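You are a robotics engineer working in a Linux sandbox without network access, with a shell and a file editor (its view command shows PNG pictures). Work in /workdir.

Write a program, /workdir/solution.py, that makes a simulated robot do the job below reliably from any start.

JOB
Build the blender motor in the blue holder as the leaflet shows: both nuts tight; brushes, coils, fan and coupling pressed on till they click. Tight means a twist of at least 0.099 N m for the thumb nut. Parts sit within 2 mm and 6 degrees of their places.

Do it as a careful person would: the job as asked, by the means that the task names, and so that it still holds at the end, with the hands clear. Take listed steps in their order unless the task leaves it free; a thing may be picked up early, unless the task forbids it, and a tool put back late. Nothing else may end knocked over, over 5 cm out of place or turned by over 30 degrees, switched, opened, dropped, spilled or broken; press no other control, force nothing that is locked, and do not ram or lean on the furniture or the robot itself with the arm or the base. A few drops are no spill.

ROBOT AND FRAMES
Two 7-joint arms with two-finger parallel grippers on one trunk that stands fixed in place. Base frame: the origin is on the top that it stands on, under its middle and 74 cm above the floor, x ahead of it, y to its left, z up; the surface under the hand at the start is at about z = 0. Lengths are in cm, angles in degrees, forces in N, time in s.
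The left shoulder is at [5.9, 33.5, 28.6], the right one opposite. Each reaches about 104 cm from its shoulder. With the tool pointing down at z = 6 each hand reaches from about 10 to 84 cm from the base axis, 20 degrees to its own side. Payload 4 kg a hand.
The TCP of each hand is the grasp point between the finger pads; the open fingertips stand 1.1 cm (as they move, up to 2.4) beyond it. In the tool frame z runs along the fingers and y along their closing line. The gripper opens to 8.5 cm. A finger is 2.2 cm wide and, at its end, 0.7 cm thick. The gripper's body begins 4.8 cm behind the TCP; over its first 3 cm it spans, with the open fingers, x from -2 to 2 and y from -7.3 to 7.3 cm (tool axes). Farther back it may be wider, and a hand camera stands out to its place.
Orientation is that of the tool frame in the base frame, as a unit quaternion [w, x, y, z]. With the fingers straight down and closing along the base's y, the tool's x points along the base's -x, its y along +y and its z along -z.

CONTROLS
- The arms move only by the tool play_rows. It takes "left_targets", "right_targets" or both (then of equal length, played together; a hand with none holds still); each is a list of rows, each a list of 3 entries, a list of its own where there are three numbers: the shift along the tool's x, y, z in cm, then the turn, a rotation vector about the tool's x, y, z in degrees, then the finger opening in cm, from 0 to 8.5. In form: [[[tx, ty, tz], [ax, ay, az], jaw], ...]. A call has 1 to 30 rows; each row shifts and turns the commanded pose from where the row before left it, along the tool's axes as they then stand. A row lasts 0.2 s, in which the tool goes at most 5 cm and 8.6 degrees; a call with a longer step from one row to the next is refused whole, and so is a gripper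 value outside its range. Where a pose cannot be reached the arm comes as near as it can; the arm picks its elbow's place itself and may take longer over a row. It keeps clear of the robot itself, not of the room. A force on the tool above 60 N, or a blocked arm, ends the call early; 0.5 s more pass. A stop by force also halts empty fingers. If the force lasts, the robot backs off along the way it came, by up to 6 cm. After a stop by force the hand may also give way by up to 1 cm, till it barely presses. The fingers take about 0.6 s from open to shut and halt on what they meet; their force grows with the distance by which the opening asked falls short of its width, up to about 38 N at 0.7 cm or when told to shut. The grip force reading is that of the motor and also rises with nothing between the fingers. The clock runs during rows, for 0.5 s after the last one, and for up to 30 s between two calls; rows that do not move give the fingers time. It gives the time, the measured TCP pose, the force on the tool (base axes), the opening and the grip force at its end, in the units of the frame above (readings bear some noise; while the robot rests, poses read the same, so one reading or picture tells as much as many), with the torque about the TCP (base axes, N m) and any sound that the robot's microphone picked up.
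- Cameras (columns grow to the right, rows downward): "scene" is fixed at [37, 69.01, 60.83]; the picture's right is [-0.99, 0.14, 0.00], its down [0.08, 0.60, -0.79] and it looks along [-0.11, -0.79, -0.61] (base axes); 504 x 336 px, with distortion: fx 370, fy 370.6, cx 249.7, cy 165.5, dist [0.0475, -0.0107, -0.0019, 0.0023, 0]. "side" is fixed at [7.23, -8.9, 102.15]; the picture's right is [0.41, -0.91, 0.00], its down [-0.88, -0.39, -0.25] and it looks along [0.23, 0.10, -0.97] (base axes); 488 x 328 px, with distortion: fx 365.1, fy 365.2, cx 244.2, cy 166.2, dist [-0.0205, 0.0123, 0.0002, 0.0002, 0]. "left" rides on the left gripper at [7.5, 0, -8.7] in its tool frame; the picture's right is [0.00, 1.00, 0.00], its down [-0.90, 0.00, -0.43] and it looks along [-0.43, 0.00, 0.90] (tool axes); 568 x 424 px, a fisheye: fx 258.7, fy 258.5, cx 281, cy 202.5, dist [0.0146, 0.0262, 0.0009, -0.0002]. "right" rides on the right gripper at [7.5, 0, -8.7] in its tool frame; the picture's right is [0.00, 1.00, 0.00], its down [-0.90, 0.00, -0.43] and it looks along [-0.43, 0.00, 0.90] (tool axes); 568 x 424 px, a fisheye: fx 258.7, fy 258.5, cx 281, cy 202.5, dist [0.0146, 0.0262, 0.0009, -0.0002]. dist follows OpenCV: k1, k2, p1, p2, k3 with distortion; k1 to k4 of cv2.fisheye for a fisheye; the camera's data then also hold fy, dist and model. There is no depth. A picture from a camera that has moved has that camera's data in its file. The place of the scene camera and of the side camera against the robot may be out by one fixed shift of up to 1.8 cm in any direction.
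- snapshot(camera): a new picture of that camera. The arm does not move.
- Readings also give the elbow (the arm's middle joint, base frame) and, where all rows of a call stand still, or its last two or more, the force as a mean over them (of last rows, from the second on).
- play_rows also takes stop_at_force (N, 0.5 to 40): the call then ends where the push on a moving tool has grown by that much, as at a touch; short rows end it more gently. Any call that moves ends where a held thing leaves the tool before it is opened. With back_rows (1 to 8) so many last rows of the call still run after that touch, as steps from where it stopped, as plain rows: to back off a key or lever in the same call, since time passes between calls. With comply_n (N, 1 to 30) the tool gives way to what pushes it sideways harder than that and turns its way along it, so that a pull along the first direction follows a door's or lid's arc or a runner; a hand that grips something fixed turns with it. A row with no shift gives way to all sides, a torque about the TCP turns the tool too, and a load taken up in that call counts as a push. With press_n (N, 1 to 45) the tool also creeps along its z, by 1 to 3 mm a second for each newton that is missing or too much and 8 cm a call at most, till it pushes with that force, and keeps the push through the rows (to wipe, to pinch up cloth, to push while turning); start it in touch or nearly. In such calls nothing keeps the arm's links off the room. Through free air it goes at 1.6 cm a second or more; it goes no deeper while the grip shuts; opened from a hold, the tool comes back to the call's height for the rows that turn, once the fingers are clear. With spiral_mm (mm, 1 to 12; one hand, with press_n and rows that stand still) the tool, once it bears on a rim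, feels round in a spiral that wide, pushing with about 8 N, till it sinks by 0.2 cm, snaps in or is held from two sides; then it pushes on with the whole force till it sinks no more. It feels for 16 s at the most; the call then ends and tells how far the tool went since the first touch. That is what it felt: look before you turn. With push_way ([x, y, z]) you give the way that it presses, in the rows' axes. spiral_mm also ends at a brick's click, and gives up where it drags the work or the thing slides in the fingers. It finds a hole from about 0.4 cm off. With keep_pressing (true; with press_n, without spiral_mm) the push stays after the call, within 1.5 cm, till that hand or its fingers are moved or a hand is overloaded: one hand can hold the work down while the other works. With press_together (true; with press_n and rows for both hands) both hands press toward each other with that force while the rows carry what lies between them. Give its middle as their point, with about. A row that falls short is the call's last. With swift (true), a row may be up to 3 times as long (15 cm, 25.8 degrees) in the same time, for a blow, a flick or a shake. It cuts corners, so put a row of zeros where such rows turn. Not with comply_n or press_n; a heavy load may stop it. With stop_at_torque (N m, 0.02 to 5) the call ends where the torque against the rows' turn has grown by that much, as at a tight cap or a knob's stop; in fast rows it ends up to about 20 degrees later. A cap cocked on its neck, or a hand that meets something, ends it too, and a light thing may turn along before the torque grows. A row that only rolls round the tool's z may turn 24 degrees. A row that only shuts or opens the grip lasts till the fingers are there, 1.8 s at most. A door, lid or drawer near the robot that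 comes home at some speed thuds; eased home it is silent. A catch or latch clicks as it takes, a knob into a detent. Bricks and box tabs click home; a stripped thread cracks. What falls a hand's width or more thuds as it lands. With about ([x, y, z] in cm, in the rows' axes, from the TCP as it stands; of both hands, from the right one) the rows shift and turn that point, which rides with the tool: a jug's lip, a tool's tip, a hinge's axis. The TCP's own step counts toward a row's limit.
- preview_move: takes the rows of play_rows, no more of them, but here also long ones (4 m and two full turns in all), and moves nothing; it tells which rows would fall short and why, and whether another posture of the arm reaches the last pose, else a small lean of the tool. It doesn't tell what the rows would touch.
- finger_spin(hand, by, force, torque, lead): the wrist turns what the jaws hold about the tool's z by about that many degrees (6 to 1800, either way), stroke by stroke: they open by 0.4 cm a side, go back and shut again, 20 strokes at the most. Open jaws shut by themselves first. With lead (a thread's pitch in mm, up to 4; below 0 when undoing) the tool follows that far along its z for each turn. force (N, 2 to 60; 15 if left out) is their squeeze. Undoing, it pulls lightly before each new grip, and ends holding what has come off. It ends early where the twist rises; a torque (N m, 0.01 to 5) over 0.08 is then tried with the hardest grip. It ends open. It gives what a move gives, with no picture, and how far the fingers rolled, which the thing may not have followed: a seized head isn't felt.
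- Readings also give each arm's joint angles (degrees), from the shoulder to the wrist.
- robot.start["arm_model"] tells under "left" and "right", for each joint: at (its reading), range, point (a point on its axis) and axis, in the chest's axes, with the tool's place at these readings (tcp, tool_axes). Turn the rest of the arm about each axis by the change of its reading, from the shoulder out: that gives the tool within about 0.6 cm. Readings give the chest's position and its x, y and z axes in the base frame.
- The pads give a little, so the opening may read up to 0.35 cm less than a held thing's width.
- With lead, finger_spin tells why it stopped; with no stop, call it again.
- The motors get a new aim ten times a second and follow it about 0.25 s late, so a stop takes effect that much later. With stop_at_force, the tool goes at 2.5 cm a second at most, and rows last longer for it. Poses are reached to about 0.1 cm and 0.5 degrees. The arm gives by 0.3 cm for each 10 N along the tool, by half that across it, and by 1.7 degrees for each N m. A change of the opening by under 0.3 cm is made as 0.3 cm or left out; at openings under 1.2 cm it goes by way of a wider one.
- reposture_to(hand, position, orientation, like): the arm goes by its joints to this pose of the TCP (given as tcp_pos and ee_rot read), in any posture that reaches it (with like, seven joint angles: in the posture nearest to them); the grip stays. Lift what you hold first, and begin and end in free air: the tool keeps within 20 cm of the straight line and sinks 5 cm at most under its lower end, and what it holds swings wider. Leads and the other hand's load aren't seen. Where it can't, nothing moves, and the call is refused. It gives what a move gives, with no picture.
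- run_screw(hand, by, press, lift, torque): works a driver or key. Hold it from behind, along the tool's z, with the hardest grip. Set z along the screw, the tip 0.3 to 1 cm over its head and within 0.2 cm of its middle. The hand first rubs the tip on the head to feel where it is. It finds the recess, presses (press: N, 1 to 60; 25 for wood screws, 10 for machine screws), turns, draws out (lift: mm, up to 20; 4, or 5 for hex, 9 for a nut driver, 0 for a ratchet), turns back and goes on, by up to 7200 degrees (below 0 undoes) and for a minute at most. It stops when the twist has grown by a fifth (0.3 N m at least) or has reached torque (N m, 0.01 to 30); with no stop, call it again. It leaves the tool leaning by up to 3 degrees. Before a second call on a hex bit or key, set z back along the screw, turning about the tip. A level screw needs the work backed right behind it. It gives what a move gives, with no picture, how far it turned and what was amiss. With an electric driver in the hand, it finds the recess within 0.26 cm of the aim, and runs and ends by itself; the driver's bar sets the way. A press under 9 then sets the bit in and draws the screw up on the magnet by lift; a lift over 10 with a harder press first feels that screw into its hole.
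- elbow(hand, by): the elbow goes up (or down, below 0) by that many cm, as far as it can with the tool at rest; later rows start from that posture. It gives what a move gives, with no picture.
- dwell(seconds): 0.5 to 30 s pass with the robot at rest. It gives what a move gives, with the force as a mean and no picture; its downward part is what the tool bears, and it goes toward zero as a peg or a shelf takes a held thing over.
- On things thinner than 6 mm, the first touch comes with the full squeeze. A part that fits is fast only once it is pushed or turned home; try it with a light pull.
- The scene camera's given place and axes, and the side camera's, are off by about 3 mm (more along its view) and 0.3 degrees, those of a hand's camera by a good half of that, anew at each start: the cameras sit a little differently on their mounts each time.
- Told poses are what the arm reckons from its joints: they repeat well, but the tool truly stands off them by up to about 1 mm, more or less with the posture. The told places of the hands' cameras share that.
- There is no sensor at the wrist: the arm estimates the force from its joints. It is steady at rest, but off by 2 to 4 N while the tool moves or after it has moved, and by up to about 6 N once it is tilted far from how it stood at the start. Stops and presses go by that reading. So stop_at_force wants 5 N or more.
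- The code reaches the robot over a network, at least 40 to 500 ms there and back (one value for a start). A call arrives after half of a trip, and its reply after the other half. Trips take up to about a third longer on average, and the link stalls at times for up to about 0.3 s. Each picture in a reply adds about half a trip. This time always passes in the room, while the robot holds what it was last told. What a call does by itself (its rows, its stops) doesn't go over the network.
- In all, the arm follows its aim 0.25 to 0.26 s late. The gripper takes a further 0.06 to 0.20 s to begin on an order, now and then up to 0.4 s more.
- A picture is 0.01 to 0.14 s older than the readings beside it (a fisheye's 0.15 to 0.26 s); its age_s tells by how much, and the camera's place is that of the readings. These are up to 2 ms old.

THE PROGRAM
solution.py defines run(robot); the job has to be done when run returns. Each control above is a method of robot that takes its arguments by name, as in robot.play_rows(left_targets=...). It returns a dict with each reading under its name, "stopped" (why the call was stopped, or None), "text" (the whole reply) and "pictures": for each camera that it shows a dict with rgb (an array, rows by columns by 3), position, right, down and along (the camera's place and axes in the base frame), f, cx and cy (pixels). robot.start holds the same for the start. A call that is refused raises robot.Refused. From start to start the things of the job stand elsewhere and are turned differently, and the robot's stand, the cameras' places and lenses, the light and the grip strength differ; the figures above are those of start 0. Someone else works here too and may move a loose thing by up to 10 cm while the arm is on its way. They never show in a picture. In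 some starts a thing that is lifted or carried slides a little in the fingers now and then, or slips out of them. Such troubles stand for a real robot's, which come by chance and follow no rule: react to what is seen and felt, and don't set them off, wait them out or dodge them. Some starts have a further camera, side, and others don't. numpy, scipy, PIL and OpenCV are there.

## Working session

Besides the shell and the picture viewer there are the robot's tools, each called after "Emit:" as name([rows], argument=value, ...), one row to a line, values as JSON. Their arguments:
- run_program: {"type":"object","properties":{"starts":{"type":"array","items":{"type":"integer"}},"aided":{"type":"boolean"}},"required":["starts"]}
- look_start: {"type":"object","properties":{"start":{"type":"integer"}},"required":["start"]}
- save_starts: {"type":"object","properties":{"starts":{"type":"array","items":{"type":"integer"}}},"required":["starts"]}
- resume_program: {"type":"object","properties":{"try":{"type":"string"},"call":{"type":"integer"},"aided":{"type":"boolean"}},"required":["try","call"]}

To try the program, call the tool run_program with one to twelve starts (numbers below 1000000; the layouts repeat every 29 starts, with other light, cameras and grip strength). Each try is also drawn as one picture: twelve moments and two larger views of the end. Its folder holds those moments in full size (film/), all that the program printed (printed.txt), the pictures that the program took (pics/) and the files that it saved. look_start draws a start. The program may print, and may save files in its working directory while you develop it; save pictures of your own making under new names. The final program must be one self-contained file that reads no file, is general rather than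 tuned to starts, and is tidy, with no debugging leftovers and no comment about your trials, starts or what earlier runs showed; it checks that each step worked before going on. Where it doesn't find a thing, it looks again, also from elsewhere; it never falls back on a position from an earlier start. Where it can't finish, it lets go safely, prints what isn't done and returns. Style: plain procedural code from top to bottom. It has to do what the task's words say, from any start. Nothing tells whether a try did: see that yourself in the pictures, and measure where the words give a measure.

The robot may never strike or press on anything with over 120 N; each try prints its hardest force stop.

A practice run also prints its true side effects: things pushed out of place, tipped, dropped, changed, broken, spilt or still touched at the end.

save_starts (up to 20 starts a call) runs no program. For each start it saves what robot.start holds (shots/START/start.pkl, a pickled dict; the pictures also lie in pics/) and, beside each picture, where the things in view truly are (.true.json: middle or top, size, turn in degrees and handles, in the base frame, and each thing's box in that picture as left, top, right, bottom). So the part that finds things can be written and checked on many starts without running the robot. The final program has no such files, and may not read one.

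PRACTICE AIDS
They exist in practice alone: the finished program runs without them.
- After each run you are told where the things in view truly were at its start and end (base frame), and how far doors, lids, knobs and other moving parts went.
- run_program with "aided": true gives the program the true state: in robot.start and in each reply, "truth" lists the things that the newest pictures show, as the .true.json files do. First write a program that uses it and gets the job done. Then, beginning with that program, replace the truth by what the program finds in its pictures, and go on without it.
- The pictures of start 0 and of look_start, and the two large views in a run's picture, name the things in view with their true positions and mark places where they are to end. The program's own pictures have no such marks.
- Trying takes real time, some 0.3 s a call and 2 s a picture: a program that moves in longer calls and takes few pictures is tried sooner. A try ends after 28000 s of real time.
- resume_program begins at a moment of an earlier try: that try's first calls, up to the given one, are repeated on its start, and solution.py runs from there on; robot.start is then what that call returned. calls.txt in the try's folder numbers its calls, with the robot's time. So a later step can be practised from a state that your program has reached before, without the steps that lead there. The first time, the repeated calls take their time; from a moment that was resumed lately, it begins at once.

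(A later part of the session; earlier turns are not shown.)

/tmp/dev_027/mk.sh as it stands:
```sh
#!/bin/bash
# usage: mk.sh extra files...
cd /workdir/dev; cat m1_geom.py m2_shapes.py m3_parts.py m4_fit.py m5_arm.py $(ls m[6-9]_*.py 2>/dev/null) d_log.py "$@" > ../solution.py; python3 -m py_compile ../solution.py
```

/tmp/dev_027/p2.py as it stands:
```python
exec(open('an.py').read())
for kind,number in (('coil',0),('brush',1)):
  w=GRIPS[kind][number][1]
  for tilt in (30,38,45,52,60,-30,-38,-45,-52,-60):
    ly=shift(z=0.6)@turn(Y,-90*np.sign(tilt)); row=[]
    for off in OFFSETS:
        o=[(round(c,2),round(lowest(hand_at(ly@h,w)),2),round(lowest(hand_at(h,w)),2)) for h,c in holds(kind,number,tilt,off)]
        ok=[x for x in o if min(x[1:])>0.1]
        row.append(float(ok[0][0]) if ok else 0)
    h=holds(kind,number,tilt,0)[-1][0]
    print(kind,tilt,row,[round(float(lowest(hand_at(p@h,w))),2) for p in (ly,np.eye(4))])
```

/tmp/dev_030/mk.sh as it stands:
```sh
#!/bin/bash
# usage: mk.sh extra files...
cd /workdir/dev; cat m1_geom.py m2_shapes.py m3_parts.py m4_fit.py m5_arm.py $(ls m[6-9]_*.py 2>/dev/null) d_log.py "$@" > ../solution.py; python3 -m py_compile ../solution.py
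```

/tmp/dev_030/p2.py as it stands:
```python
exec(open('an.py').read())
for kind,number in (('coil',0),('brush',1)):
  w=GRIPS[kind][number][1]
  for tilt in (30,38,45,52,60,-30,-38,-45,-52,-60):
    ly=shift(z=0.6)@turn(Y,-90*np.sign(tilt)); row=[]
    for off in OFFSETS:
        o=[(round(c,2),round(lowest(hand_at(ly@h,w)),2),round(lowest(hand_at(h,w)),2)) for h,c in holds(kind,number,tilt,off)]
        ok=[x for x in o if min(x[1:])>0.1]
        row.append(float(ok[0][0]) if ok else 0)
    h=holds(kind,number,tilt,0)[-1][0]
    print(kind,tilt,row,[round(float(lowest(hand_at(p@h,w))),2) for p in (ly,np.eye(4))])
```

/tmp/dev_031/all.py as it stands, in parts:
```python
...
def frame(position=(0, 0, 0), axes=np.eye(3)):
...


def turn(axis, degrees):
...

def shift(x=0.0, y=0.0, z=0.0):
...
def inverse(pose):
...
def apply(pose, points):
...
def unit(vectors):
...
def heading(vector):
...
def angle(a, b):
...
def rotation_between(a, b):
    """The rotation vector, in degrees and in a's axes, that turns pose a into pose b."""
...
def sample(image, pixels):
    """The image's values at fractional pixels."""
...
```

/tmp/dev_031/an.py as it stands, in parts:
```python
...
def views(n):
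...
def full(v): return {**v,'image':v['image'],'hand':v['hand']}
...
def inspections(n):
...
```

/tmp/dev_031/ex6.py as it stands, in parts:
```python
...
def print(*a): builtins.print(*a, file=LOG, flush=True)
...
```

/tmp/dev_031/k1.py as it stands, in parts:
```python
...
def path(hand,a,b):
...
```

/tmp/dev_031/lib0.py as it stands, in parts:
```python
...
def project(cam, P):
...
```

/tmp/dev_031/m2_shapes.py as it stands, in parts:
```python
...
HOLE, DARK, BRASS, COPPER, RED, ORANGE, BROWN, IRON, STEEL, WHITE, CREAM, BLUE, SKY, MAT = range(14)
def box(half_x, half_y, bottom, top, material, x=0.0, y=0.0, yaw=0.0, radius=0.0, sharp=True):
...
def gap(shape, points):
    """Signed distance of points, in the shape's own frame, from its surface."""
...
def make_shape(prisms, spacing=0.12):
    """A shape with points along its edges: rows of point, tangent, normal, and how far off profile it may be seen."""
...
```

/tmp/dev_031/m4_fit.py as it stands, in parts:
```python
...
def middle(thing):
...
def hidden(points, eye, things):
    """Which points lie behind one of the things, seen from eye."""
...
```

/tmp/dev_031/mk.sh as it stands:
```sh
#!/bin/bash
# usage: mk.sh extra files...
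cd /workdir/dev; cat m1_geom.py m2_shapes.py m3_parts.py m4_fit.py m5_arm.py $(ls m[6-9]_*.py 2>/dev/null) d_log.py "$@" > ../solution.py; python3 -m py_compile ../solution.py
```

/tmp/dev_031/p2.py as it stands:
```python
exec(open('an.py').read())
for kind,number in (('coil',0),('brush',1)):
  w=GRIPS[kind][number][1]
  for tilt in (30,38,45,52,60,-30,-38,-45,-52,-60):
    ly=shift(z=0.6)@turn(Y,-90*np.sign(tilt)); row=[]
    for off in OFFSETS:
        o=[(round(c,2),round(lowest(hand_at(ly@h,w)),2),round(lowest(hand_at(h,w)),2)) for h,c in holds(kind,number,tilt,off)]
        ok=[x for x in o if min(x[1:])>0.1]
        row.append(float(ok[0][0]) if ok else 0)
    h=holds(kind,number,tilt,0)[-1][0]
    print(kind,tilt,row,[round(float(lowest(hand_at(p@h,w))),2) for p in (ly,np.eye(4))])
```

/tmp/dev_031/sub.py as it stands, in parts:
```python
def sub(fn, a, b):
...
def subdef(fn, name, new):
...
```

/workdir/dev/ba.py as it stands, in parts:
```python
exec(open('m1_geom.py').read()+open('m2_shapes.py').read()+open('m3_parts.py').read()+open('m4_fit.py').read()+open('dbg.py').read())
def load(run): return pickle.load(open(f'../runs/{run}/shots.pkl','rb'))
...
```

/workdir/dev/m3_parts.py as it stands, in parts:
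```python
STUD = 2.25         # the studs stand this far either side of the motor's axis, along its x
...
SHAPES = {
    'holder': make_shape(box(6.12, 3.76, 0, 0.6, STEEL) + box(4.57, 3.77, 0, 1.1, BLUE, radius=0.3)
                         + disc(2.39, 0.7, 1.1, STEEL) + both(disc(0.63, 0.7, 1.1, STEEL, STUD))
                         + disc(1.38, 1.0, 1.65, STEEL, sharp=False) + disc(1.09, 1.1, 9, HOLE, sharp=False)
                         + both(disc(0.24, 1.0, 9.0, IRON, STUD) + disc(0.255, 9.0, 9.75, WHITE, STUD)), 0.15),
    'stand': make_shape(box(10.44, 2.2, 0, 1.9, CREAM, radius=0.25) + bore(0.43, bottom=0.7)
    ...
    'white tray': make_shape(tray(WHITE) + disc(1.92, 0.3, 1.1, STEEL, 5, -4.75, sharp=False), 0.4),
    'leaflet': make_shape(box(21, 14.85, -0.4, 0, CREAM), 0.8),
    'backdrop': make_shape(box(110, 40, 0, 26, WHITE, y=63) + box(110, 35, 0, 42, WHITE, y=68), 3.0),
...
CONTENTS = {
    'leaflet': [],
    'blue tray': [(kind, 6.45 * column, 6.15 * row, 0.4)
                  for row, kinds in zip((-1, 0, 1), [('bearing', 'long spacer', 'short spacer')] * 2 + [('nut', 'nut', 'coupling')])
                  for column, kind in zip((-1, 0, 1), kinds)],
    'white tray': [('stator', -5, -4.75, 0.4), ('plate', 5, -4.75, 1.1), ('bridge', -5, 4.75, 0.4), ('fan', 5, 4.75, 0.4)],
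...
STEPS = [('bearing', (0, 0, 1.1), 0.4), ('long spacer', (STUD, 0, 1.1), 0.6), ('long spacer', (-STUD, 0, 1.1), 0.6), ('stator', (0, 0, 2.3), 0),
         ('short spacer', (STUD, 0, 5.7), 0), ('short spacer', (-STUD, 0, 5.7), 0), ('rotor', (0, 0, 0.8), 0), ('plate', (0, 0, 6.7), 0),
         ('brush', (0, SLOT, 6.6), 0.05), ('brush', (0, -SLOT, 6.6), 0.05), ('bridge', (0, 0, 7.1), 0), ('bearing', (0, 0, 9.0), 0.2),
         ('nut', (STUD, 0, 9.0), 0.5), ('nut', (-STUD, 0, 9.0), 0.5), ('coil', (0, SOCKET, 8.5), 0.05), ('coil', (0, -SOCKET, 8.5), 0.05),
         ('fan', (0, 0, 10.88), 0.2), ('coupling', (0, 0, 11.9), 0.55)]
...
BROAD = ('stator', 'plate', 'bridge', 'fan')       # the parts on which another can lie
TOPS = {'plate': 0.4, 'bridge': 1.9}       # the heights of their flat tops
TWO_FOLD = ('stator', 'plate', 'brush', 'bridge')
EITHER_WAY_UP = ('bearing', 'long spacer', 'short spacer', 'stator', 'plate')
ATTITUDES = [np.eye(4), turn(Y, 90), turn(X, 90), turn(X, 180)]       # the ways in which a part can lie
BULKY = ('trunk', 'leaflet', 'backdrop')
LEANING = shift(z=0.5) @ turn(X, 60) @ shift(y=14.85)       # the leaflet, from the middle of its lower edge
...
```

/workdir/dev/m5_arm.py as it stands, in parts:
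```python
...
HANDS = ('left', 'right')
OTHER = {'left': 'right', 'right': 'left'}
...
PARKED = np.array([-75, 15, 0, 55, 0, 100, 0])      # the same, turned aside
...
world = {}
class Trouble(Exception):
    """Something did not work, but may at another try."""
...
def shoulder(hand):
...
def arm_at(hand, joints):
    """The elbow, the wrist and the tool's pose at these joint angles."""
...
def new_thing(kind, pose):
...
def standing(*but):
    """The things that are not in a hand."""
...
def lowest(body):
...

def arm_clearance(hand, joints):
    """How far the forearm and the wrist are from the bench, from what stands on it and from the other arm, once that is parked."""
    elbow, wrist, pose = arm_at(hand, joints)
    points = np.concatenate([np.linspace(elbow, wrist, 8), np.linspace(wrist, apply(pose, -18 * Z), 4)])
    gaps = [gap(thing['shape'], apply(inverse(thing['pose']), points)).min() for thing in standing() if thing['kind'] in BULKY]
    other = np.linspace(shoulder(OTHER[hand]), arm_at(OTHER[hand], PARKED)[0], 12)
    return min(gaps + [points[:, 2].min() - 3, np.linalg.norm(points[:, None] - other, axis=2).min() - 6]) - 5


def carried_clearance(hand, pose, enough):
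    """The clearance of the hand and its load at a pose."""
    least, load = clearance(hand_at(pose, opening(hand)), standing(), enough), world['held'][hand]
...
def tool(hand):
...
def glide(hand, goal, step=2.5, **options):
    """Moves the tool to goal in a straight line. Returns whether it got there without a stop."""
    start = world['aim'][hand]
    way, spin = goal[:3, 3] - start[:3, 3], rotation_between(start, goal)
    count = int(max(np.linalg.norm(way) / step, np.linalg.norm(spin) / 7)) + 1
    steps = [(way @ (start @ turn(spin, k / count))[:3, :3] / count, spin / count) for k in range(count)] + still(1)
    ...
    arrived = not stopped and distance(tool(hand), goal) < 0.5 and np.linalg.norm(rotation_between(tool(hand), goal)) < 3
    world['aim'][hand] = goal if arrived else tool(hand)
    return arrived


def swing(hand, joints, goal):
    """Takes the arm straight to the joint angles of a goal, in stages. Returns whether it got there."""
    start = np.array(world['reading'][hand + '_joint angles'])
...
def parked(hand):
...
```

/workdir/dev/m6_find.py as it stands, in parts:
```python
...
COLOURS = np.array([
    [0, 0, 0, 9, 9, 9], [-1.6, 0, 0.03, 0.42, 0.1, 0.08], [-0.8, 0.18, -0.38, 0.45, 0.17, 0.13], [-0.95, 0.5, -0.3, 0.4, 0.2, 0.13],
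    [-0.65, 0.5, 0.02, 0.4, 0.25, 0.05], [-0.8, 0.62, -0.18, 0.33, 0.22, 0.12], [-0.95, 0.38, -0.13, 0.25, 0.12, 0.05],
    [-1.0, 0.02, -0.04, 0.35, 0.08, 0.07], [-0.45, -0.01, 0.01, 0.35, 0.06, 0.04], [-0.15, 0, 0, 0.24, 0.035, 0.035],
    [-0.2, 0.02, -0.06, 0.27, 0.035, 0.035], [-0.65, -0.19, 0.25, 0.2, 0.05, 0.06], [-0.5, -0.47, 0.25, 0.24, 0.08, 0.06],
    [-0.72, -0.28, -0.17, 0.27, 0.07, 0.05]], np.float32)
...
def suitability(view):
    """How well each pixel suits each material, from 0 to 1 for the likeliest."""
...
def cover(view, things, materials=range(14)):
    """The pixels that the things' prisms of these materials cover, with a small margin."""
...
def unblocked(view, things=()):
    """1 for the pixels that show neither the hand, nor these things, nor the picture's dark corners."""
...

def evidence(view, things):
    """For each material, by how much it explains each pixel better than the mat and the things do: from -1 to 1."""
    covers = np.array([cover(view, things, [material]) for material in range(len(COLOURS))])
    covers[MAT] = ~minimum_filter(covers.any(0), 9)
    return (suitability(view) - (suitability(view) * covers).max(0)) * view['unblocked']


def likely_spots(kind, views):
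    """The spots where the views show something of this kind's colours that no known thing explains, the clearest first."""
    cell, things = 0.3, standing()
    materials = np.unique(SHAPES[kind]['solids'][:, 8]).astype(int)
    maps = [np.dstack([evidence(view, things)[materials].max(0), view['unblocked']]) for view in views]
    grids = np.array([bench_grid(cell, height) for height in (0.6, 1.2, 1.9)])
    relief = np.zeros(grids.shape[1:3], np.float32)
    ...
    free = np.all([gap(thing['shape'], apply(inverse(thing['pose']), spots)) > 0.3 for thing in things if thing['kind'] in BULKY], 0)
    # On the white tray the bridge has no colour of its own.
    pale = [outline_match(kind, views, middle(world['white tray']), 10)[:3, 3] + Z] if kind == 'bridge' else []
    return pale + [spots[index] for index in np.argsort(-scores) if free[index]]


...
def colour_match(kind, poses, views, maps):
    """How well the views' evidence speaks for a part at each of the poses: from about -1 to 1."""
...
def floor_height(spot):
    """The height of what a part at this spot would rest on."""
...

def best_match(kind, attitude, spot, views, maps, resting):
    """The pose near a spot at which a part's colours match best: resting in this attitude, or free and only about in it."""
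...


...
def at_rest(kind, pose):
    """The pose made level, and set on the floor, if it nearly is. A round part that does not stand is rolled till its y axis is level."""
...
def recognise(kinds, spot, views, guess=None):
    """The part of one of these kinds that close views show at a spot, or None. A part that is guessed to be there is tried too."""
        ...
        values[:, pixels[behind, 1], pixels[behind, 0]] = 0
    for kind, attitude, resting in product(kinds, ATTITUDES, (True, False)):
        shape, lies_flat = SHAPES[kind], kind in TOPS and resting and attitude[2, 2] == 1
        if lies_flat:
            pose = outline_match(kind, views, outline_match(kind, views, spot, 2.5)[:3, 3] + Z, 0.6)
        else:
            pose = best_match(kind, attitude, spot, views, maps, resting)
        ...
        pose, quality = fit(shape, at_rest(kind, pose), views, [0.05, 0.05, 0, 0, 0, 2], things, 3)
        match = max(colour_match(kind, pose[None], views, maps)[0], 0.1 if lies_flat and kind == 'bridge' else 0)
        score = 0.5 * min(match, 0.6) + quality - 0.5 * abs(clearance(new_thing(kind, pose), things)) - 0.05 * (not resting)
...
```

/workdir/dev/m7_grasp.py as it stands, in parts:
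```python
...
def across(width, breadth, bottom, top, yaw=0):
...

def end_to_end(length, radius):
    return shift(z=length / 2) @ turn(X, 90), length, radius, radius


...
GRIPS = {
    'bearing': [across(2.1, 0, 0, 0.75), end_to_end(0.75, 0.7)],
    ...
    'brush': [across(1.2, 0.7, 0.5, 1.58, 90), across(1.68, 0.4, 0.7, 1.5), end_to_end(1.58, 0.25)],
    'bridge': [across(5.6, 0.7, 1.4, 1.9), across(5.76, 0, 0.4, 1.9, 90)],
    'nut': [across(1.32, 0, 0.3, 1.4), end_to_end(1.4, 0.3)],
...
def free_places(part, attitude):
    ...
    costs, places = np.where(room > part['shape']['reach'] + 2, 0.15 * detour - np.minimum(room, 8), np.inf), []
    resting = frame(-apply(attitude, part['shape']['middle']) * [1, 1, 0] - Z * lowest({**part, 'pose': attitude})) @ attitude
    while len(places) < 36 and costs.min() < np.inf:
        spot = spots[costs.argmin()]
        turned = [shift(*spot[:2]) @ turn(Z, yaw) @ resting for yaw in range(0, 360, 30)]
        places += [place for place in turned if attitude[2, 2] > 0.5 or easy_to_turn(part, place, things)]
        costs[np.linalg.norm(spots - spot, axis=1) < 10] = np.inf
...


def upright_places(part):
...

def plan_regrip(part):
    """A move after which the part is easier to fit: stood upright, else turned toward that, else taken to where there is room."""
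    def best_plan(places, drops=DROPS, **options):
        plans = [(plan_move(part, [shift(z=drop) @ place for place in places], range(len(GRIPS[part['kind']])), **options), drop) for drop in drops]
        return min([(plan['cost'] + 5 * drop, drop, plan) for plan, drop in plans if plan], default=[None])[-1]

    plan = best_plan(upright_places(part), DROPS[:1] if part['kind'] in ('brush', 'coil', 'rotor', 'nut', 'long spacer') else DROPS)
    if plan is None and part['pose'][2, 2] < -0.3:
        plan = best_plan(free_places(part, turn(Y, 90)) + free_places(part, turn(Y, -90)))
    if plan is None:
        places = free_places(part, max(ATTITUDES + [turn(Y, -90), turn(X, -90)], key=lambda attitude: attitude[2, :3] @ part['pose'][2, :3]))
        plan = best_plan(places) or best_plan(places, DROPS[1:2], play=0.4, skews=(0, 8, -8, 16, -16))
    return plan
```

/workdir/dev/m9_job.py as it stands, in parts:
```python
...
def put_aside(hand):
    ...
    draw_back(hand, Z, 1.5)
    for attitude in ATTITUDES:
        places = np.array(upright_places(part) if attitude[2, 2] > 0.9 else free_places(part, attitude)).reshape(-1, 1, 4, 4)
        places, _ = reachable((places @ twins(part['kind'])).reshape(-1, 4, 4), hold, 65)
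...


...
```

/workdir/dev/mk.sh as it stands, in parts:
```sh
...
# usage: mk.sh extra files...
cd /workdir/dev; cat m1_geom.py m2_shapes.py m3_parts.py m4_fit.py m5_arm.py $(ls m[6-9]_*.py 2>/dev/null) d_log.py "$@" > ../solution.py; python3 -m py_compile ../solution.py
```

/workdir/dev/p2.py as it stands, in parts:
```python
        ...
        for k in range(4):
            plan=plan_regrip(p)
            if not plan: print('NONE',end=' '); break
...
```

```bash
cd /workdir/dev; rm -rf /tmp/dev_033; cp -r /workdir/dev /tmp/dev_033; cat > /tmp/ed.py <<'E'
from sub import *
sub('m3_parts.py', """TOPS = {'plate': 0.4, 'bridge': 1.9}       # the heights of their flat tops
""", "")
sub('m3_parts.py', """ATTITUDES = [np.eye(4), turn(Y, 90), turn(X, 90), turn(X, 180)]       # the ways in which a part can lie
""", """# The ways in which a part can lie.
ATTITUDES = {kind: [np.eye(4), turn(Y, 90), turn(X, 90), turn(X, 180)] for kind, _, _ in STEPS}
ATTITUDES['bridge'] = [np.eye(4), turn(X, 33), turn(X, 180), turn(Y, 90) @ turn(Z, 37), turn(Y, 90) @ turn(Z, -37)]
""")
sub('m3_parts.py', """    'leaflet': make_shape(""", """    'tray floor': make_shape(box(9.8, 9.2, 0, 0.4, WHITE), 0.8),
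    'leaflet': make_shape(""")
subdef('m6_find.py', 'evidence', '''
def evidence(view, things):
    """For each material, by how much it explains each pixel better than the mat and the things do: from -1 to 1."""
    covers = np.array([cover(view, things, [material]) for material in range(len(COLOURS))])
    covers[MAT] = ~minimum_filter(covers.any(0), 9)
    values = suitability(view) - (suitability(view) * covers).max(0)
    # On the white tray a pale part has no colour of its own, and shows only by its edges.
    bare = cover(view, [new_thing('tray floor', world['white tray']['pose'])]) & ~maximum_filter(covers[DARK:WHITE].any(0), 3)
    grey = cv2.GaussianBlur(view['image'].mean(2), (0, 0), 0.8)
    detail = (maximum_filter(grey, 5) - minimum_filter(grey, 5)) / (maximum_filter(grey, 5) + 0.05)
    values[STEEL, bare] = values[WHITE, bare] = np.clip(8 * detail[bare] - 0.5, -0.5, 1)
    return values * view['unblocked']
''')
sub('m6_find.py', """    # On the white tray the bridge has no colour of its own.
    pale = [outline_match(kind, views, middle(world['white tray']), 10)[:3, 3] + Z] if kind == 'bridge' else []
    return pale + [spots""", """    return [spots""")
sub('m6_find.py', '''def best_match(''', '''def laid_down(kind, attitude):
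    """The pose in an attitude at which a part rests on the mat with its middle over the origin."""
    return frame(-apply(attitude, SHAPES[kind]['middle']) * [1, 1, 0] - Z * lowest(new_thing(kind, attitude))) @ attitude


def best_match(''')
subdef('m6_find.py', 'outline_match', '''
def outline_match(kind, attitude, spot, views, radius):
    """The pose within a radius of a spot, resting in this attitude, at which the views show most of a part's upper edges."""
    cell, edges, up = 0.1, SHAPES[kind]['edges'], attitude[2, :3]
    edges = edges[(np.abs(edges[:, 6:9] @ up) <= edges[:, 9]) & ~hidden(edges[:, :3], 50 * up, [new_thing(kind, np.eye(4))])]
    resting = shift(z=floor_height(spot)) @ laid_down(kind, attitude)
    level, margin, count = apply(resting, edges[:, :3])[:, 2].mean(), 60, int(radius / cell)
    steps = cell * np.arange(-count - margin, count + margin + 1)
    grid = np.stack(np.meshgrid(spot[0] + steps, spot[1] + steps, [level], indexing='ij'), -1)[:, :, 0]
    fields, best = [], (-np.inf, None)
    for view in views:
        slope_x, slope_y = np.gradient(cv2.GaussianBlur(sample(view['image'].mean(2), project(view, grid)), (0, 0), 0.8))
        weight = sample(view['unblocked'], project(view, grid)) / (slope_x ** 2 + slope_y ** 2 + 0.012 ** 2)
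        fields.append(np.dstack([slope_y ** 2 - slope_x ** 2, -2 * slope_x * slope_y]) * weight[..., None])
    for yaw in range(0, 360, 4):
        pose, score = turn(Z, yaw) @ resting, 0
        points, tangents = apply(pose, edges[:, :3]) - level * Z, edges[:, 3:6] @ pose[:3, :3].T
        for view, field in zip(views, fields):
            ray, stencil = view['pose'][:3, 3] - [spot[0], spot[1], level], np.zeros((2 * margin + 1, 2 * margin + 1, 2), np.float32)
            cells = np.clip(np.rint((points - points[:, 2:] * ray / ray[2]) / cell), -margin, margin).astype(int) + margin
            x, y, _ = unit(tangents - tangents[:, 2:] * ray / ray[2]).T
            np.add.at(stencil, (cells[:, 0], cells[:, 1]), np.column_stack([x ** 2 - y ** 2, 2 * x * y]))
            score += cv2.matchTemplate(field, stencil, cv2.TM_CCORR)
        if score.max() > best[0]:
            best = score.max(), shift(*spot[:2] + cell * (np.array(np.unravel_index(score.argmax(), score.shape)) - count)) @ pose
    log('outline', kind, up, best[0] / len(edges) / len(views), best[1][:3, 3], heading(best[1][:3, 0]))  #dbg
    return best[1]
''')
sub('m6_find.py', """    for kind, attitude, resting in product(kinds, ATTITUDES, (True, False)):
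        shape, lies_flat = SHAPES[kind], kind in TOPS and resting and attitude[2, 2] == 1
        if lies_flat:
            pose = outline_match(kind, views, outline_match(kind, views, spot, 2.5)[:3, 3] + Z, 0.6)
""", """    for kind, attitude, resting in [(kind, *way) for kind in kinds for way in product(ATTITUDES[kind], (True, False))]:
        shape = SHAPES[kind]
        if resting and kind in ('plate', 'bridge'):
            roughly = apply(outline_match(kind, attitude, spot, views, 2.5), shape['middle'])
            pose = outline_match(kind, attitude, np.append(roughly[:2], spot[2]), views, 0.6)
""")
sub('m6_find.py', "max(colour_match(kind, pose[None], views, maps)[0], 0.1 if lies_flat and kind == 'bridge' else 0)", "colour_match(kind, pose[None], views, maps)[0]")
# planning
sub('m7_grasp.py', "across(5.76, 0, 0.4, 1.9, 90)],", "across(5.76, 0, 0.4, 1.9, 90), end_to_end(1.9, 0.5, STUD)],")
sub('m7_grasp.py', """def end_to_end(length, radius):
    return shift(z=length / 2)""", """def end_to_end(length, radius, x=0.0):
    return shift(x, 0, length / 2)""")
sub('m7_grasp.py', """    resting = frame(-apply(attitude, part['shape']['middle']) * [1, 1, 0] - Z * lowest({**part, 'pose': attitude})) @ attitude
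""", """    resting = laid_down(part['kind'], attitude)
""")
sub('m7_grasp.py', "attitude[2, 2] > 0.5 or easy_to_turn", "attitude[2, 2] > 0.2 or easy_to_turn")
subdef('m7_grasp.py', 'plan_regrip', '''
def plan_regrip(part):
    """A move after which the part is easier to fit: stood upright, else turned toward that, else taken to where there is room."""
    kind, up = part['kind'], part['pose'][2, :3]

    def best_plan(places, drops=DROPS, **options):
        plans = [(plan_move(part, [shift(z=drop) @ place for place in places], range(len(GRIPS[kind])), **options), drop) for drop in drops]
        return min([(plan['cost'] + 5 * drop, drop, plan) for plan, drop in plans if plan], default=[None])[-1]

    plan = best_plan(upright_places(part), DROPS[:1] if kind in ('brush', 'coil', 'rotor', 'nut', 'long spacer') else DROPS)
    # The bridge and the fan cannot be laid on their sides: they are leant far enough to tip over the right way.
    for lean in (55, 65, 75) if kind in ('bridge', 'fan') else (90,):
        if plan is None and angle(up, Z) > lean + 15:
            plan = best_plan([place for sign in (1, -1) for place in free_places(part, turn(X if kind == 'bridge' else Y, sign * lean))])
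    if plan is None:
        attitudes = [attitude @ turn(Z, yaw) for attitude in ATTITUDES[kind] for yaw in (0, 180)]
        places = free_places(part, max(attitudes, key=lambda attitude: attitude[2, :3] @ up))
        plan = best_plan(places) or best_plan(places, DROPS[1:2], play=0.4, skews=(0, 8, -8, 16, -16))
    return plan
''')
sub('m9_job.py', "    for attitude in ATTITUDES:\n", "    for attitude in ATTITUDES[part['kind']]:\n")
sub('m9_job.py', "if attitude[2, 2] > 0.9 else free_places", "if attitude[2, 2] > 0.9 else free_places")
# the upper arm
subdef('m5_arm.py', 'arm_clearance', '''
def arm_clearance(hand, joints):
    """How far the arm is from the bench, from what stands on it and from the other arm, once that is parked."""
    elbow, wrist, pose = arm_at(hand, joints)
    upper = np.linspace(shoulder(hand), elbow, 12)[3:] - 1.5 * Z
    points = np.concatenate([upper, np.linspace(elbow, wrist, 8), np.linspace(wrist, apply(pose, -18 * Z), 4)])
    gaps = [gap(thing['shape'], apply(inverse(thing['pose']), points[len(upper) * (thing['kind'] == 'trunk'):])).min()
            for thing in standing() if thing['kind'] in BULKY]
    other = np.linspace(shoulder(OTHER[hand]), arm_at(OTHER[hand], PARKED)[0], 12)
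    return min(gaps + [points[:, 2].min() - 3, np.linalg.norm(points[:, None] - other, axis=2).min() - 6]) - 5
''')
sub('m5_arm.py', """    start = world['aim'][hand]
    way, spin = goal[:3, 3] - start[:3, 3], rotation_between(start, goal)
""", """    start, touching = world['aim'][hand], 'leant' in world['reading']['text']
    way, spin = goal[:3, 3] - start[:3, 3], rotation_between(start, goal)
""")
sub('m5_arm.py', """    world['aim'][hand] = goal if arrived else tool(hand)
    return arrived
""", """    world['aim'][hand] = goal if arrived else tool(hand)
    if 'leant' in world['reading']['text'] and not touching:
        glide(hand, start)
        raise Trouble('the %s arm touched something' % hand)
    return arrived
""")
E
PYTHONPATH=.:$PYTHONPATH python3 /tmp/ed.py; cat p2.py | head -40; python3 -c "
import pickle; d=pickle.load(open('/workdir/shots/0/start.pkl','rb')); print(d.keys())"
cat > /tmp/a.py <<'E'
from an import *
import time
I=[i for i in inspections('033_start187') if i[0]==['bridge']]
print(len(I))
def setw(T):
    world.update(things=T, held=dict.fromkeys(HANDS)); world.update({t['kind']:t for t in T if t['kind'] in CONTENTS})
for kinds,spot,vs,T in I[:6]:
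    setw(T); t=time.time()
    p=recognise(kinds,spot,vs)
    print(spot,[v['id'] for v in vs], p and (middle(p),p['pose'][2,:3],np.array(p['dbg'])), round(time.time()-t,1))
V=views('033_start187'); setw(I[0][3])
ids=[v['id'] for v in V if v['id']>122 and v['tool'][2,3]>25]
print(ids)
for group in ([125,126,127],ids[:8],ids[8:20]):
    vs=[full(V[i]) for i in group]
    for v in vs: v['unblocked']=unblocked(v,[world['leaflet']])
    print(group,np.array(likely_spots('bridge',vs)[:7]).round(1).tolist())
E
PYTHONPATH=.:$PYTHONPATH python3 /tmp/a.py
```

```text
exec(open('an.py').read())
import time
def log(*a): pass
def load(fn):
    d,kind,place,_=pickle.load(open(fn,'rb')); world.update(d); world['inspected']=[]; world['failed']=[]
    for t in world['things']+world['lost']: t['shape']=SHAPES[t['kind']]
def first_world(n): return sorted(glob.glob(rundir(n)+'/world*.pkl'),key=lambda f:int(f.split('world')[-1][:-4]))[0]
if __name__=='__main__':
  load(first_world(sys.argv[1])); spot=np.array(eval(sys.argv[2]),float); rnd=np.random.default_rng(1)
  for kind in sys.argv[3].split(',') if len(sys.argv)>3 else GRIPS:
    if kind=='rotor': world['things']=[t for t in world['things'] if t['kind']!='rotor']
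    for name,att in zip(('up','Y90','X90','down'),ATTITUDES):
        if name=='X90' and kind not in TWO_FOLD or name=='down' and kind in EITHER_WAY_UP or name=='up' and kind not in ('plate','bridge','fan','rotor'): continue
        p=new_thing(kind,att); p['pose']=shift(*spot)@turn(Z,rnd.uniform(0,360))@shift(z=-lowest(p))@att
        world['things'].append(p); t0=time.time(); print(kind,name,end=': ')
        for k in range(4):
            plan=plan_regrip(p)
            if not plan: print('NONE',end=' '); break
            p['pose']=plan['goal']; drop=lowest(p); p['pose']=shift(z=-drop*(kind!='rotor' or p['pose'][2,2]<0.9))@p['pose']
            print(plan['hand'][0],'%.0f g%d t%d o%.1f c%.2f p%.1f'%plan['dbg'],'drop %.2f up %.1f'%(drop,p['pose'][2,2]),end=' > ')
            if p['pose'][2,2]>0.9: break
        world['things'].pop(); print(' %.0fs'%(time.time()-t0),flush=True)
dict_keys(['stopped', 'text', 'clock', 'left_tcp_pos', 'left_ee_rot', 'left_ft_force', 'left_ft_torque', 'left_gripper_width', 'left_finger_force', 'left_joint angles', 'left_elbow', 'right_tcp_pos', 'right_ee_rot', 'right_ft_force', 'right_ft_torque', 'right_gripper_width', 'right_finger_force', 'right_joint angles', 'right_elbow', 'chest position', 'chest axes', 'pictures', 'arm_model'])
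25
[84.325 -0.379  1.   ] [122, 123, 124] (array([86.141, -0.821,  1.796]), array([0.   , 0.545, 0.839]), array([0.803, 0.592, 0.852])) 8.3
[86.175 -1.341  1.4  ] [128, 129, 130] (array([86.111, -0.861,  1.704]), array([0.   , 0.545, 0.839]), array([0.767, 0.587, 0.881])) 8.3
[88.8 -4.4  1.9] [131, 132, 133] None 8.3
[69.6 -5.3  1.2] [134, 135, 136] None 8.4Traceback (most recent call last):
  File "/tmp/a.py", line 9, in <module>
    p=recognise(kinds,spot,vs)
  File "<string>", line 1035, in recognise
  File "<string>", line 994, in outline_match
AttributeError: 'int' object has no attribute 'max'
```

```bash
cd /workdir/dev; sed -i 's/for kinds,spot,vs,T in I\[:6\]:/for kinds,spot,vs,T in [i for i in I if i[2]][4:8]:/' /tmp/a.py; cat >> /tmp/a.py <<'E'
# pale spots in first surveys with the bridge unknown
for run in sorted(glob.glob('/workdir/runs/033_*')):
    n=os.path.basename(run); kinds,spot,vs,T=inspections(n)[0]
    b=[t for t in T if t['kind']=='bridge']
    if not b: continue
    setw([t for t in T if t['kind']!='bridge']); V=views(n); vs=[full(v) for v in V[:8]]
    for v in vs: v['unblocked']=unblocked(v,[world['leaflet']])
    S=likely_spots('bridge',vs); d=[np.linalg.norm((s-middle(b[0]))[:2]) for s in S]
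    print(n,len(S),np.round(d[:6],1))
E
PYTHONPATH=.:$PYTHONPATH python3 /tmp/a.py
```

```text
25
[88.8  0.1  1.9] [137, 138, 139] (array([86.157, -0.852,  1.656]), array([0.   , 0.545, 0.839]), array([0.674, 0.503, 0.773])) 8.3
[84.6  0.4  1.9] [140, 141, 142] (array([86.127, -0.693,  1.632]), array([0.   , 0.545, 0.839]), array([0.886, 0.676, 0.934])) 8.1
[60.6 11.5  0.6] [151, 152, 153] None 8.2
[ 42.3 -15.8   0.6] [154, 155, 156] None 8.2
[143, 144, 145, 146, 147, 148, 149, 150, 166, 167, 168, 169, 170, 171, 172, 173, 174, 175, 176, 177, 178, 179, 181, 183, 184, 185, 186, 187, 188, 189, 190, 212, 213, 214, 215, 216, 217, 218, 219, 220, 221, 222, 223, 228]
[125, 126, 127] [[86.4, -1.4, 1.9], [69.9, -5.0, 1.2], [83.4, -14.3, 0.6], [69.6, 19.3, 0.6], [88.5, 13.3, 0.6], [90.3, 39.4, 1.9], [60.3, 2.8, 1.2]]
[143, 144, 145, 146, 147, 148, 149, 150] [[86.7, -1.1, 1.9], [60.6, 11.5, 0.6], [69.9, -4.7, 1.9], [42.3, -15.8, 0.6], [49.8, 12.4, 0.6], [69.6, 12.7, 0.6], [49.5, 7.9, 0.6]]
[166, 167, 168, 169, 170, 171, 172, 173, 174, 175, 176, 177] [[87.0, -0.8, 1.9], [69.3, -4.1, 0.6], [69.0, 12.7, 0.6], [42.0, -16.7, 0.6], [49.5, 11.8, 0.6], [88.5, 13.0, 0.6], [69.0, 8.8, 0.6]]
033_start128 27 [ 1.1 33.1 34.  32.1 14.9 32.2]
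033_start176 18 [ 0.7 33.6 15.1 55.2  5.9 39.2]
033_start183 19 [12.4  7.1 35.8  1.5  5.7 56.3]
033_start184 27 [ 0.9 37.5 30.2  6.  15.2 46.6]
033_start187 16 [ 0.5 31.1 15.1 18.8  5.9 44.9]
033_start188 21 [13.9  7.3  0.5  5.6 24.7 14.4]
033_start189 21 [ 3.9  8.8 22.9  1.3 39.4 31.3]
033_start190 16 [ 0.7 30.5 14.9  6.  17.  20.6]
033_start191 18 [ 0.6 29.5 14.6  6.  17.9  9.7]
033_start192 21 [ 0.4 14.8 30.1  5.7 35.9 52.1]
033_start193 16 [14.6  0.8 30.5  1.8  5.5 18.3]
033_start194 15 [10.8  0.6 32.2 14.4 14.1  5.7]
```

```bash
cd /workdir/dev; python3 - <<'E'
s=open('p2.py').read()
s=s[:s.index("if __name__")]+'''if __name__=='__main__':
  load(first_world(sys.argv[1])); spot=np.array(eval(sys.argv[2]),float); rnd=np.random.default_rng(1)
  for kind in sys.argv[3].split(',') if len(sys.argv)>3 else GRIPS:
    world['things']=[t for t in world['things'] if t['kind']!=kind]
    for n,att in enumerate(ATTITUDES[kind]):
      for rep in range(int(sys.argv[4]) if len(sys.argv)>4 else 1):
        if n==2 and kind not in TWO_FOLD or n==3 and kind in EITHER_WAY_UP or n==0 and kind not in ('plate','bridge','fan','rotor'): continue
        p=new_thing(kind,att); p['pose']=at_rest(kind,shift(*spot)@turn(Z,rnd.uniform(0,360))@laid_down(kind,att))
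        world['things'].append(p); t0=time.time(); print(kind,att[2,:3].round(1),end=': ')
        for k in range(4):
            plan=plan_regrip(p)
            if not plan: print('NONE',end=' '); break
            p['pose']=plan['goal']; drop=lowest(p); p['pose']=shift(z=-drop*(kind!='rotor' or p['pose'][2,2]<0.9))@p['pose']
            print(plan['hand'][0],'%.0f g%d t%d o%.1f c%.2f p%.1f'%plan['dbg'],'drop %.2f up %.1f'%(drop,p['pose'][2,2]),end=' > ')
            if p['pose'][2,2]>0.9 or kind=='fan' and p['pose'][2,2]>0.2: break
            if kind=='bridge' and p['pose'][2,2]>0.2: p['pose']=shift(*middle(p)[:2])@turn(Z,heading(p['pose'][:3,0]))@laid_down(kind,turn(X,33*np.sign(p['pose'][2,1])))
        world['things'].pop(); print(' %.0fs'%(time.time()-t0),flush=True)
'''
open('p2.py','w').write(s)
E
(python3 p2.py 033_start187 '(50,25,0)' bridge,fan 2 > /tmp/o1 2>&1 &  python3 p2.py 033_start187 '(85,-0.8,0.4)' bridge,fan 2 > /tmp/o2 2>&1; wait); cat /tmp/o1 /tmp/o2
```

```text
bridge [0. 0. 1.]: l 0 g0 t0 o0.0 c1.00 p0.9 drop 0.00 up 1.0 >  2s
bridge [0. 0. 1.]: l 0 g0 t0 o0.0 c1.00 p0.9 drop 0.00 up 1.0 >  0s
bridge [0.  0.5 0.8]: l 4 g1 t0 o-0.2 c1.00 p0.9 drop 0.00 up 1.0 >  1s
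bridge [0.  0.5 0.8]: l 4 g1 t0 o-0.2 c1.00 p0.9 drop 0.00 up 1.0 >  1s
bridge [ 0.  0. -1.]: r 14 g1 t-120 o0.0 c0.81 p0.9 drop 0.35 up 0.4 > l 4 g1 t12 o0.0 c0.96 p0.9 drop 0.00 up 1.0 >  1s
bridge [ 0.  0. -1.]: l 13 g1 t-120 o0.0 c0.81 p0.9 drop 0.35 up 0.4 > r 4 g1 t-22 o0.0 c0.96 p0.9 drop 0.00 up 1.0 >  1s
bridge [-0.8  0.6  0. ]: l 9 g2 t45 o0.0 c0.83 p0.9 drop 0.00 up 0.6 > r 4 g1 t12 o0.0 c0.96 p0.9 drop 0.00 up 1.0 >  3s
bridge [-0.8  0.6  0. ]: l 9 g2 t45 o0.0 c0.83 p0.9 drop 0.00 up 0.6 > r 4 g1 t12 o0.0 c0.96 p0.9 drop 0.00 up 1.0 >  2s
bridge [-0.8 -0.6  0. ]: l 9 g2 t135 o0.0 c0.83 p0.9 drop 0.00 up 0.6 > l 4 g1 t0 o-0.2 c1.00 p0.9 drop 0.00 up 1.0 >  2s
bridge [-0.8 -0.6  0. ]: l 9 g2 t135 o0.0 c0.83 p0.9 drop 0.00 up 0.6 > l 4 g1 t0 o-0.2 c1.00 p0.9 drop 0.00 up 1.0 >  2s
fan [0. 0. 1.]: l 2 g0 t0 o0.0 c0.74 p0.9 drop 0.00 up 1.0 >  1s
fan [0. 0. 1.]: l 2 g0 t0 o0.0 c0.74 p0.9 drop 0.00 up 1.0 >  0s
fan [-1.  0.  0.]: l 9 g0 t60 o0.5 c0.98 p0.9 drop 0.35 up 1.0 >  1s
fan [-1.  0.  0.]: l 12 g0 t-52 o-0.8 c0.53 p0.9 drop 0.70 up 1.0 >  1s
fan [ 0.  0. -1.]: l 12 g0 t-120 o0.8 c0.72 p0.9 drop 0.00 up 0.3 >  1s
fan [ 0.  0. -1.]: l 12 g0 t-120 o0.8 c0.72 p0.9 drop 0.00 up 0.3 >  1s
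bridge [0. 0. 1.]: r 5 g0 t30 o0.0 c1.00 p0.9 drop 0.00 up 1.0 >  2s
bridge [0. 0. 1.]: l 5 g0 t30 o0.0 c1.00 p0.9 drop 0.00 up 1.0 >  0s
bridge [0.  0.5 0.8]: l 9 g1 t60 o0.2 c0.99 p0.9 drop 0.00 up 1.0 >  0s
bridge [0.  0.5 0.8]: r 7 g1 t0 o0.2 c1.00 p0.4 drop 0.35 up 0.8 > l 4 g1 t0 o-0.2 c1.00 p0.9 drop 0.00 up 1.0 >  2s
bridge [ 0.  0. -1.]: l 17 g1 t-120 o0.5 c0.36 p0.9 drop 0.70 up 0.4 > l 4 g1 t0 o0.0 c0.96 p0.9 drop 0.00 up 1.0 >  1s
bridge [ 0.  0. -1.]: l 9 g0 t-150 o0.2 c0.58 p0.9 drop 0.00 up -1.0 > r 13 g1 t-120 o0.0 c0.81 p0.9 drop 0.35 up 0.4 > l 4 g1 t22 o0.0 c0.96 p0.9 drop 0.00 up 1.0 >  3s
bridge [-0.8  0.6  0. ]: NONE  1s
bridge [-0.8  0.6  0. ]: r 10 g2 t12 o-0.5 c0.84 p0.9 drop 0.00 up 0.6 > l 4 g1 t22 o0.0 c0.96 p0.9 drop 0.00 up 1.0 >  1s
bridge [-0.8 -0.6  0. ]: l 15 g2 t-180 o0.2 c0.40 p0.9 drop 0.00 up 0.6 > l 4 g1 t0 o-0.2 c1.00 p0.9 drop 0.00 up 1.0 >  1s
bridge [-0.8 -0.6  0. ]: NONE  0s
fan [0. 0. 1.]: r 8 g0 t30 o0.8 c0.71 p0.9 drop 0.00 up 1.0 >  4s
fan [0. 0. 1.]: r 8 g0 t30 o0.8 c0.71 p0.9 drop 0.00 up 1.0 >  3s
fan [-1.  0.  0.]: l 8 g0 t-45 o-0.5 c0.98 p0.9 drop 0.35 up 1.0 >  1s
fan [-1.  0.  0.]: l 7 g0 t128 o0.0 c1.00 p0.4 drop 0.35 up 0.0 > l 9 g0 t60 o0.5 c0.98 p0.9 drop 0.35 up 1.0 >  3s
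fan [ 0.  0. -1.]: r 13 g0 t-120 o0.8 c0.72 p0.9 drop 0.00 up 0.3 >  2s
fan [ 0.  0. -1.]: l 12 g0 t-120 o0.8 c0.72 p0.9 drop 0.00 up 0.3 >  2s
```

```bash
cd /workdir/dev; cat > x_drop.py <<'E'


# ---- recovery test: lets go of parts in the air on purpose
_take, _act, _build_step = take, act, build_step
DROP = {'left': None, 'armed': True, 'rng': None}
ODDS = {'long spacer': 0.25, 'short spacer': 0.25, 'nut': 0.3, 'brush': 0.15, 'coil': 0.15, 'bearing': 0.3}
def build_step(*a):
    if DROP['rng'] is None: DROP['rng'] = np.random.default_rng(int(world['robot'].start['pictures']['left']['rgb'].astype(np.int64).sum()))
    DROP['armed'] = True
    return _build_step(*a)
def take(part, plan):
    DROP['left'] = None
    _take(part, plan)
    if DROP['armed'] and DROP['rng'].random() < ODDS.get(part['kind'], 0.5):
        DROP['left'] = int(DROP['rng'].choice([1, 1, 2, 2, 3, 4]))
def act(control, **arguments):
    reply = _act(control, **arguments)
    held = [h for h in HANDS if world['held'][h] is not None]
    if held and DROP['left'] is not None:
        DROP['left'] -= 1
        if DROP['left'] == 0:
            DROP['left'], DROP['armed'], hand = None, False, held[0]
            part = world['held'][hand]
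            log('DROP', part['kind'], middle(part))
            row = lambda w: [[0, 0, 0], [0, 0, 0], float(w)]
            return _act('play_rows', **{hand + '_targets': [row(part['width'] + 0.8)] * 4 + [row(0)] * 5}) and _act('play_rows', **{hand + '_targets': [row(0)] * 5})
    return reply
E
./mk.sh x_drop.py
```

```text
(no output)
```

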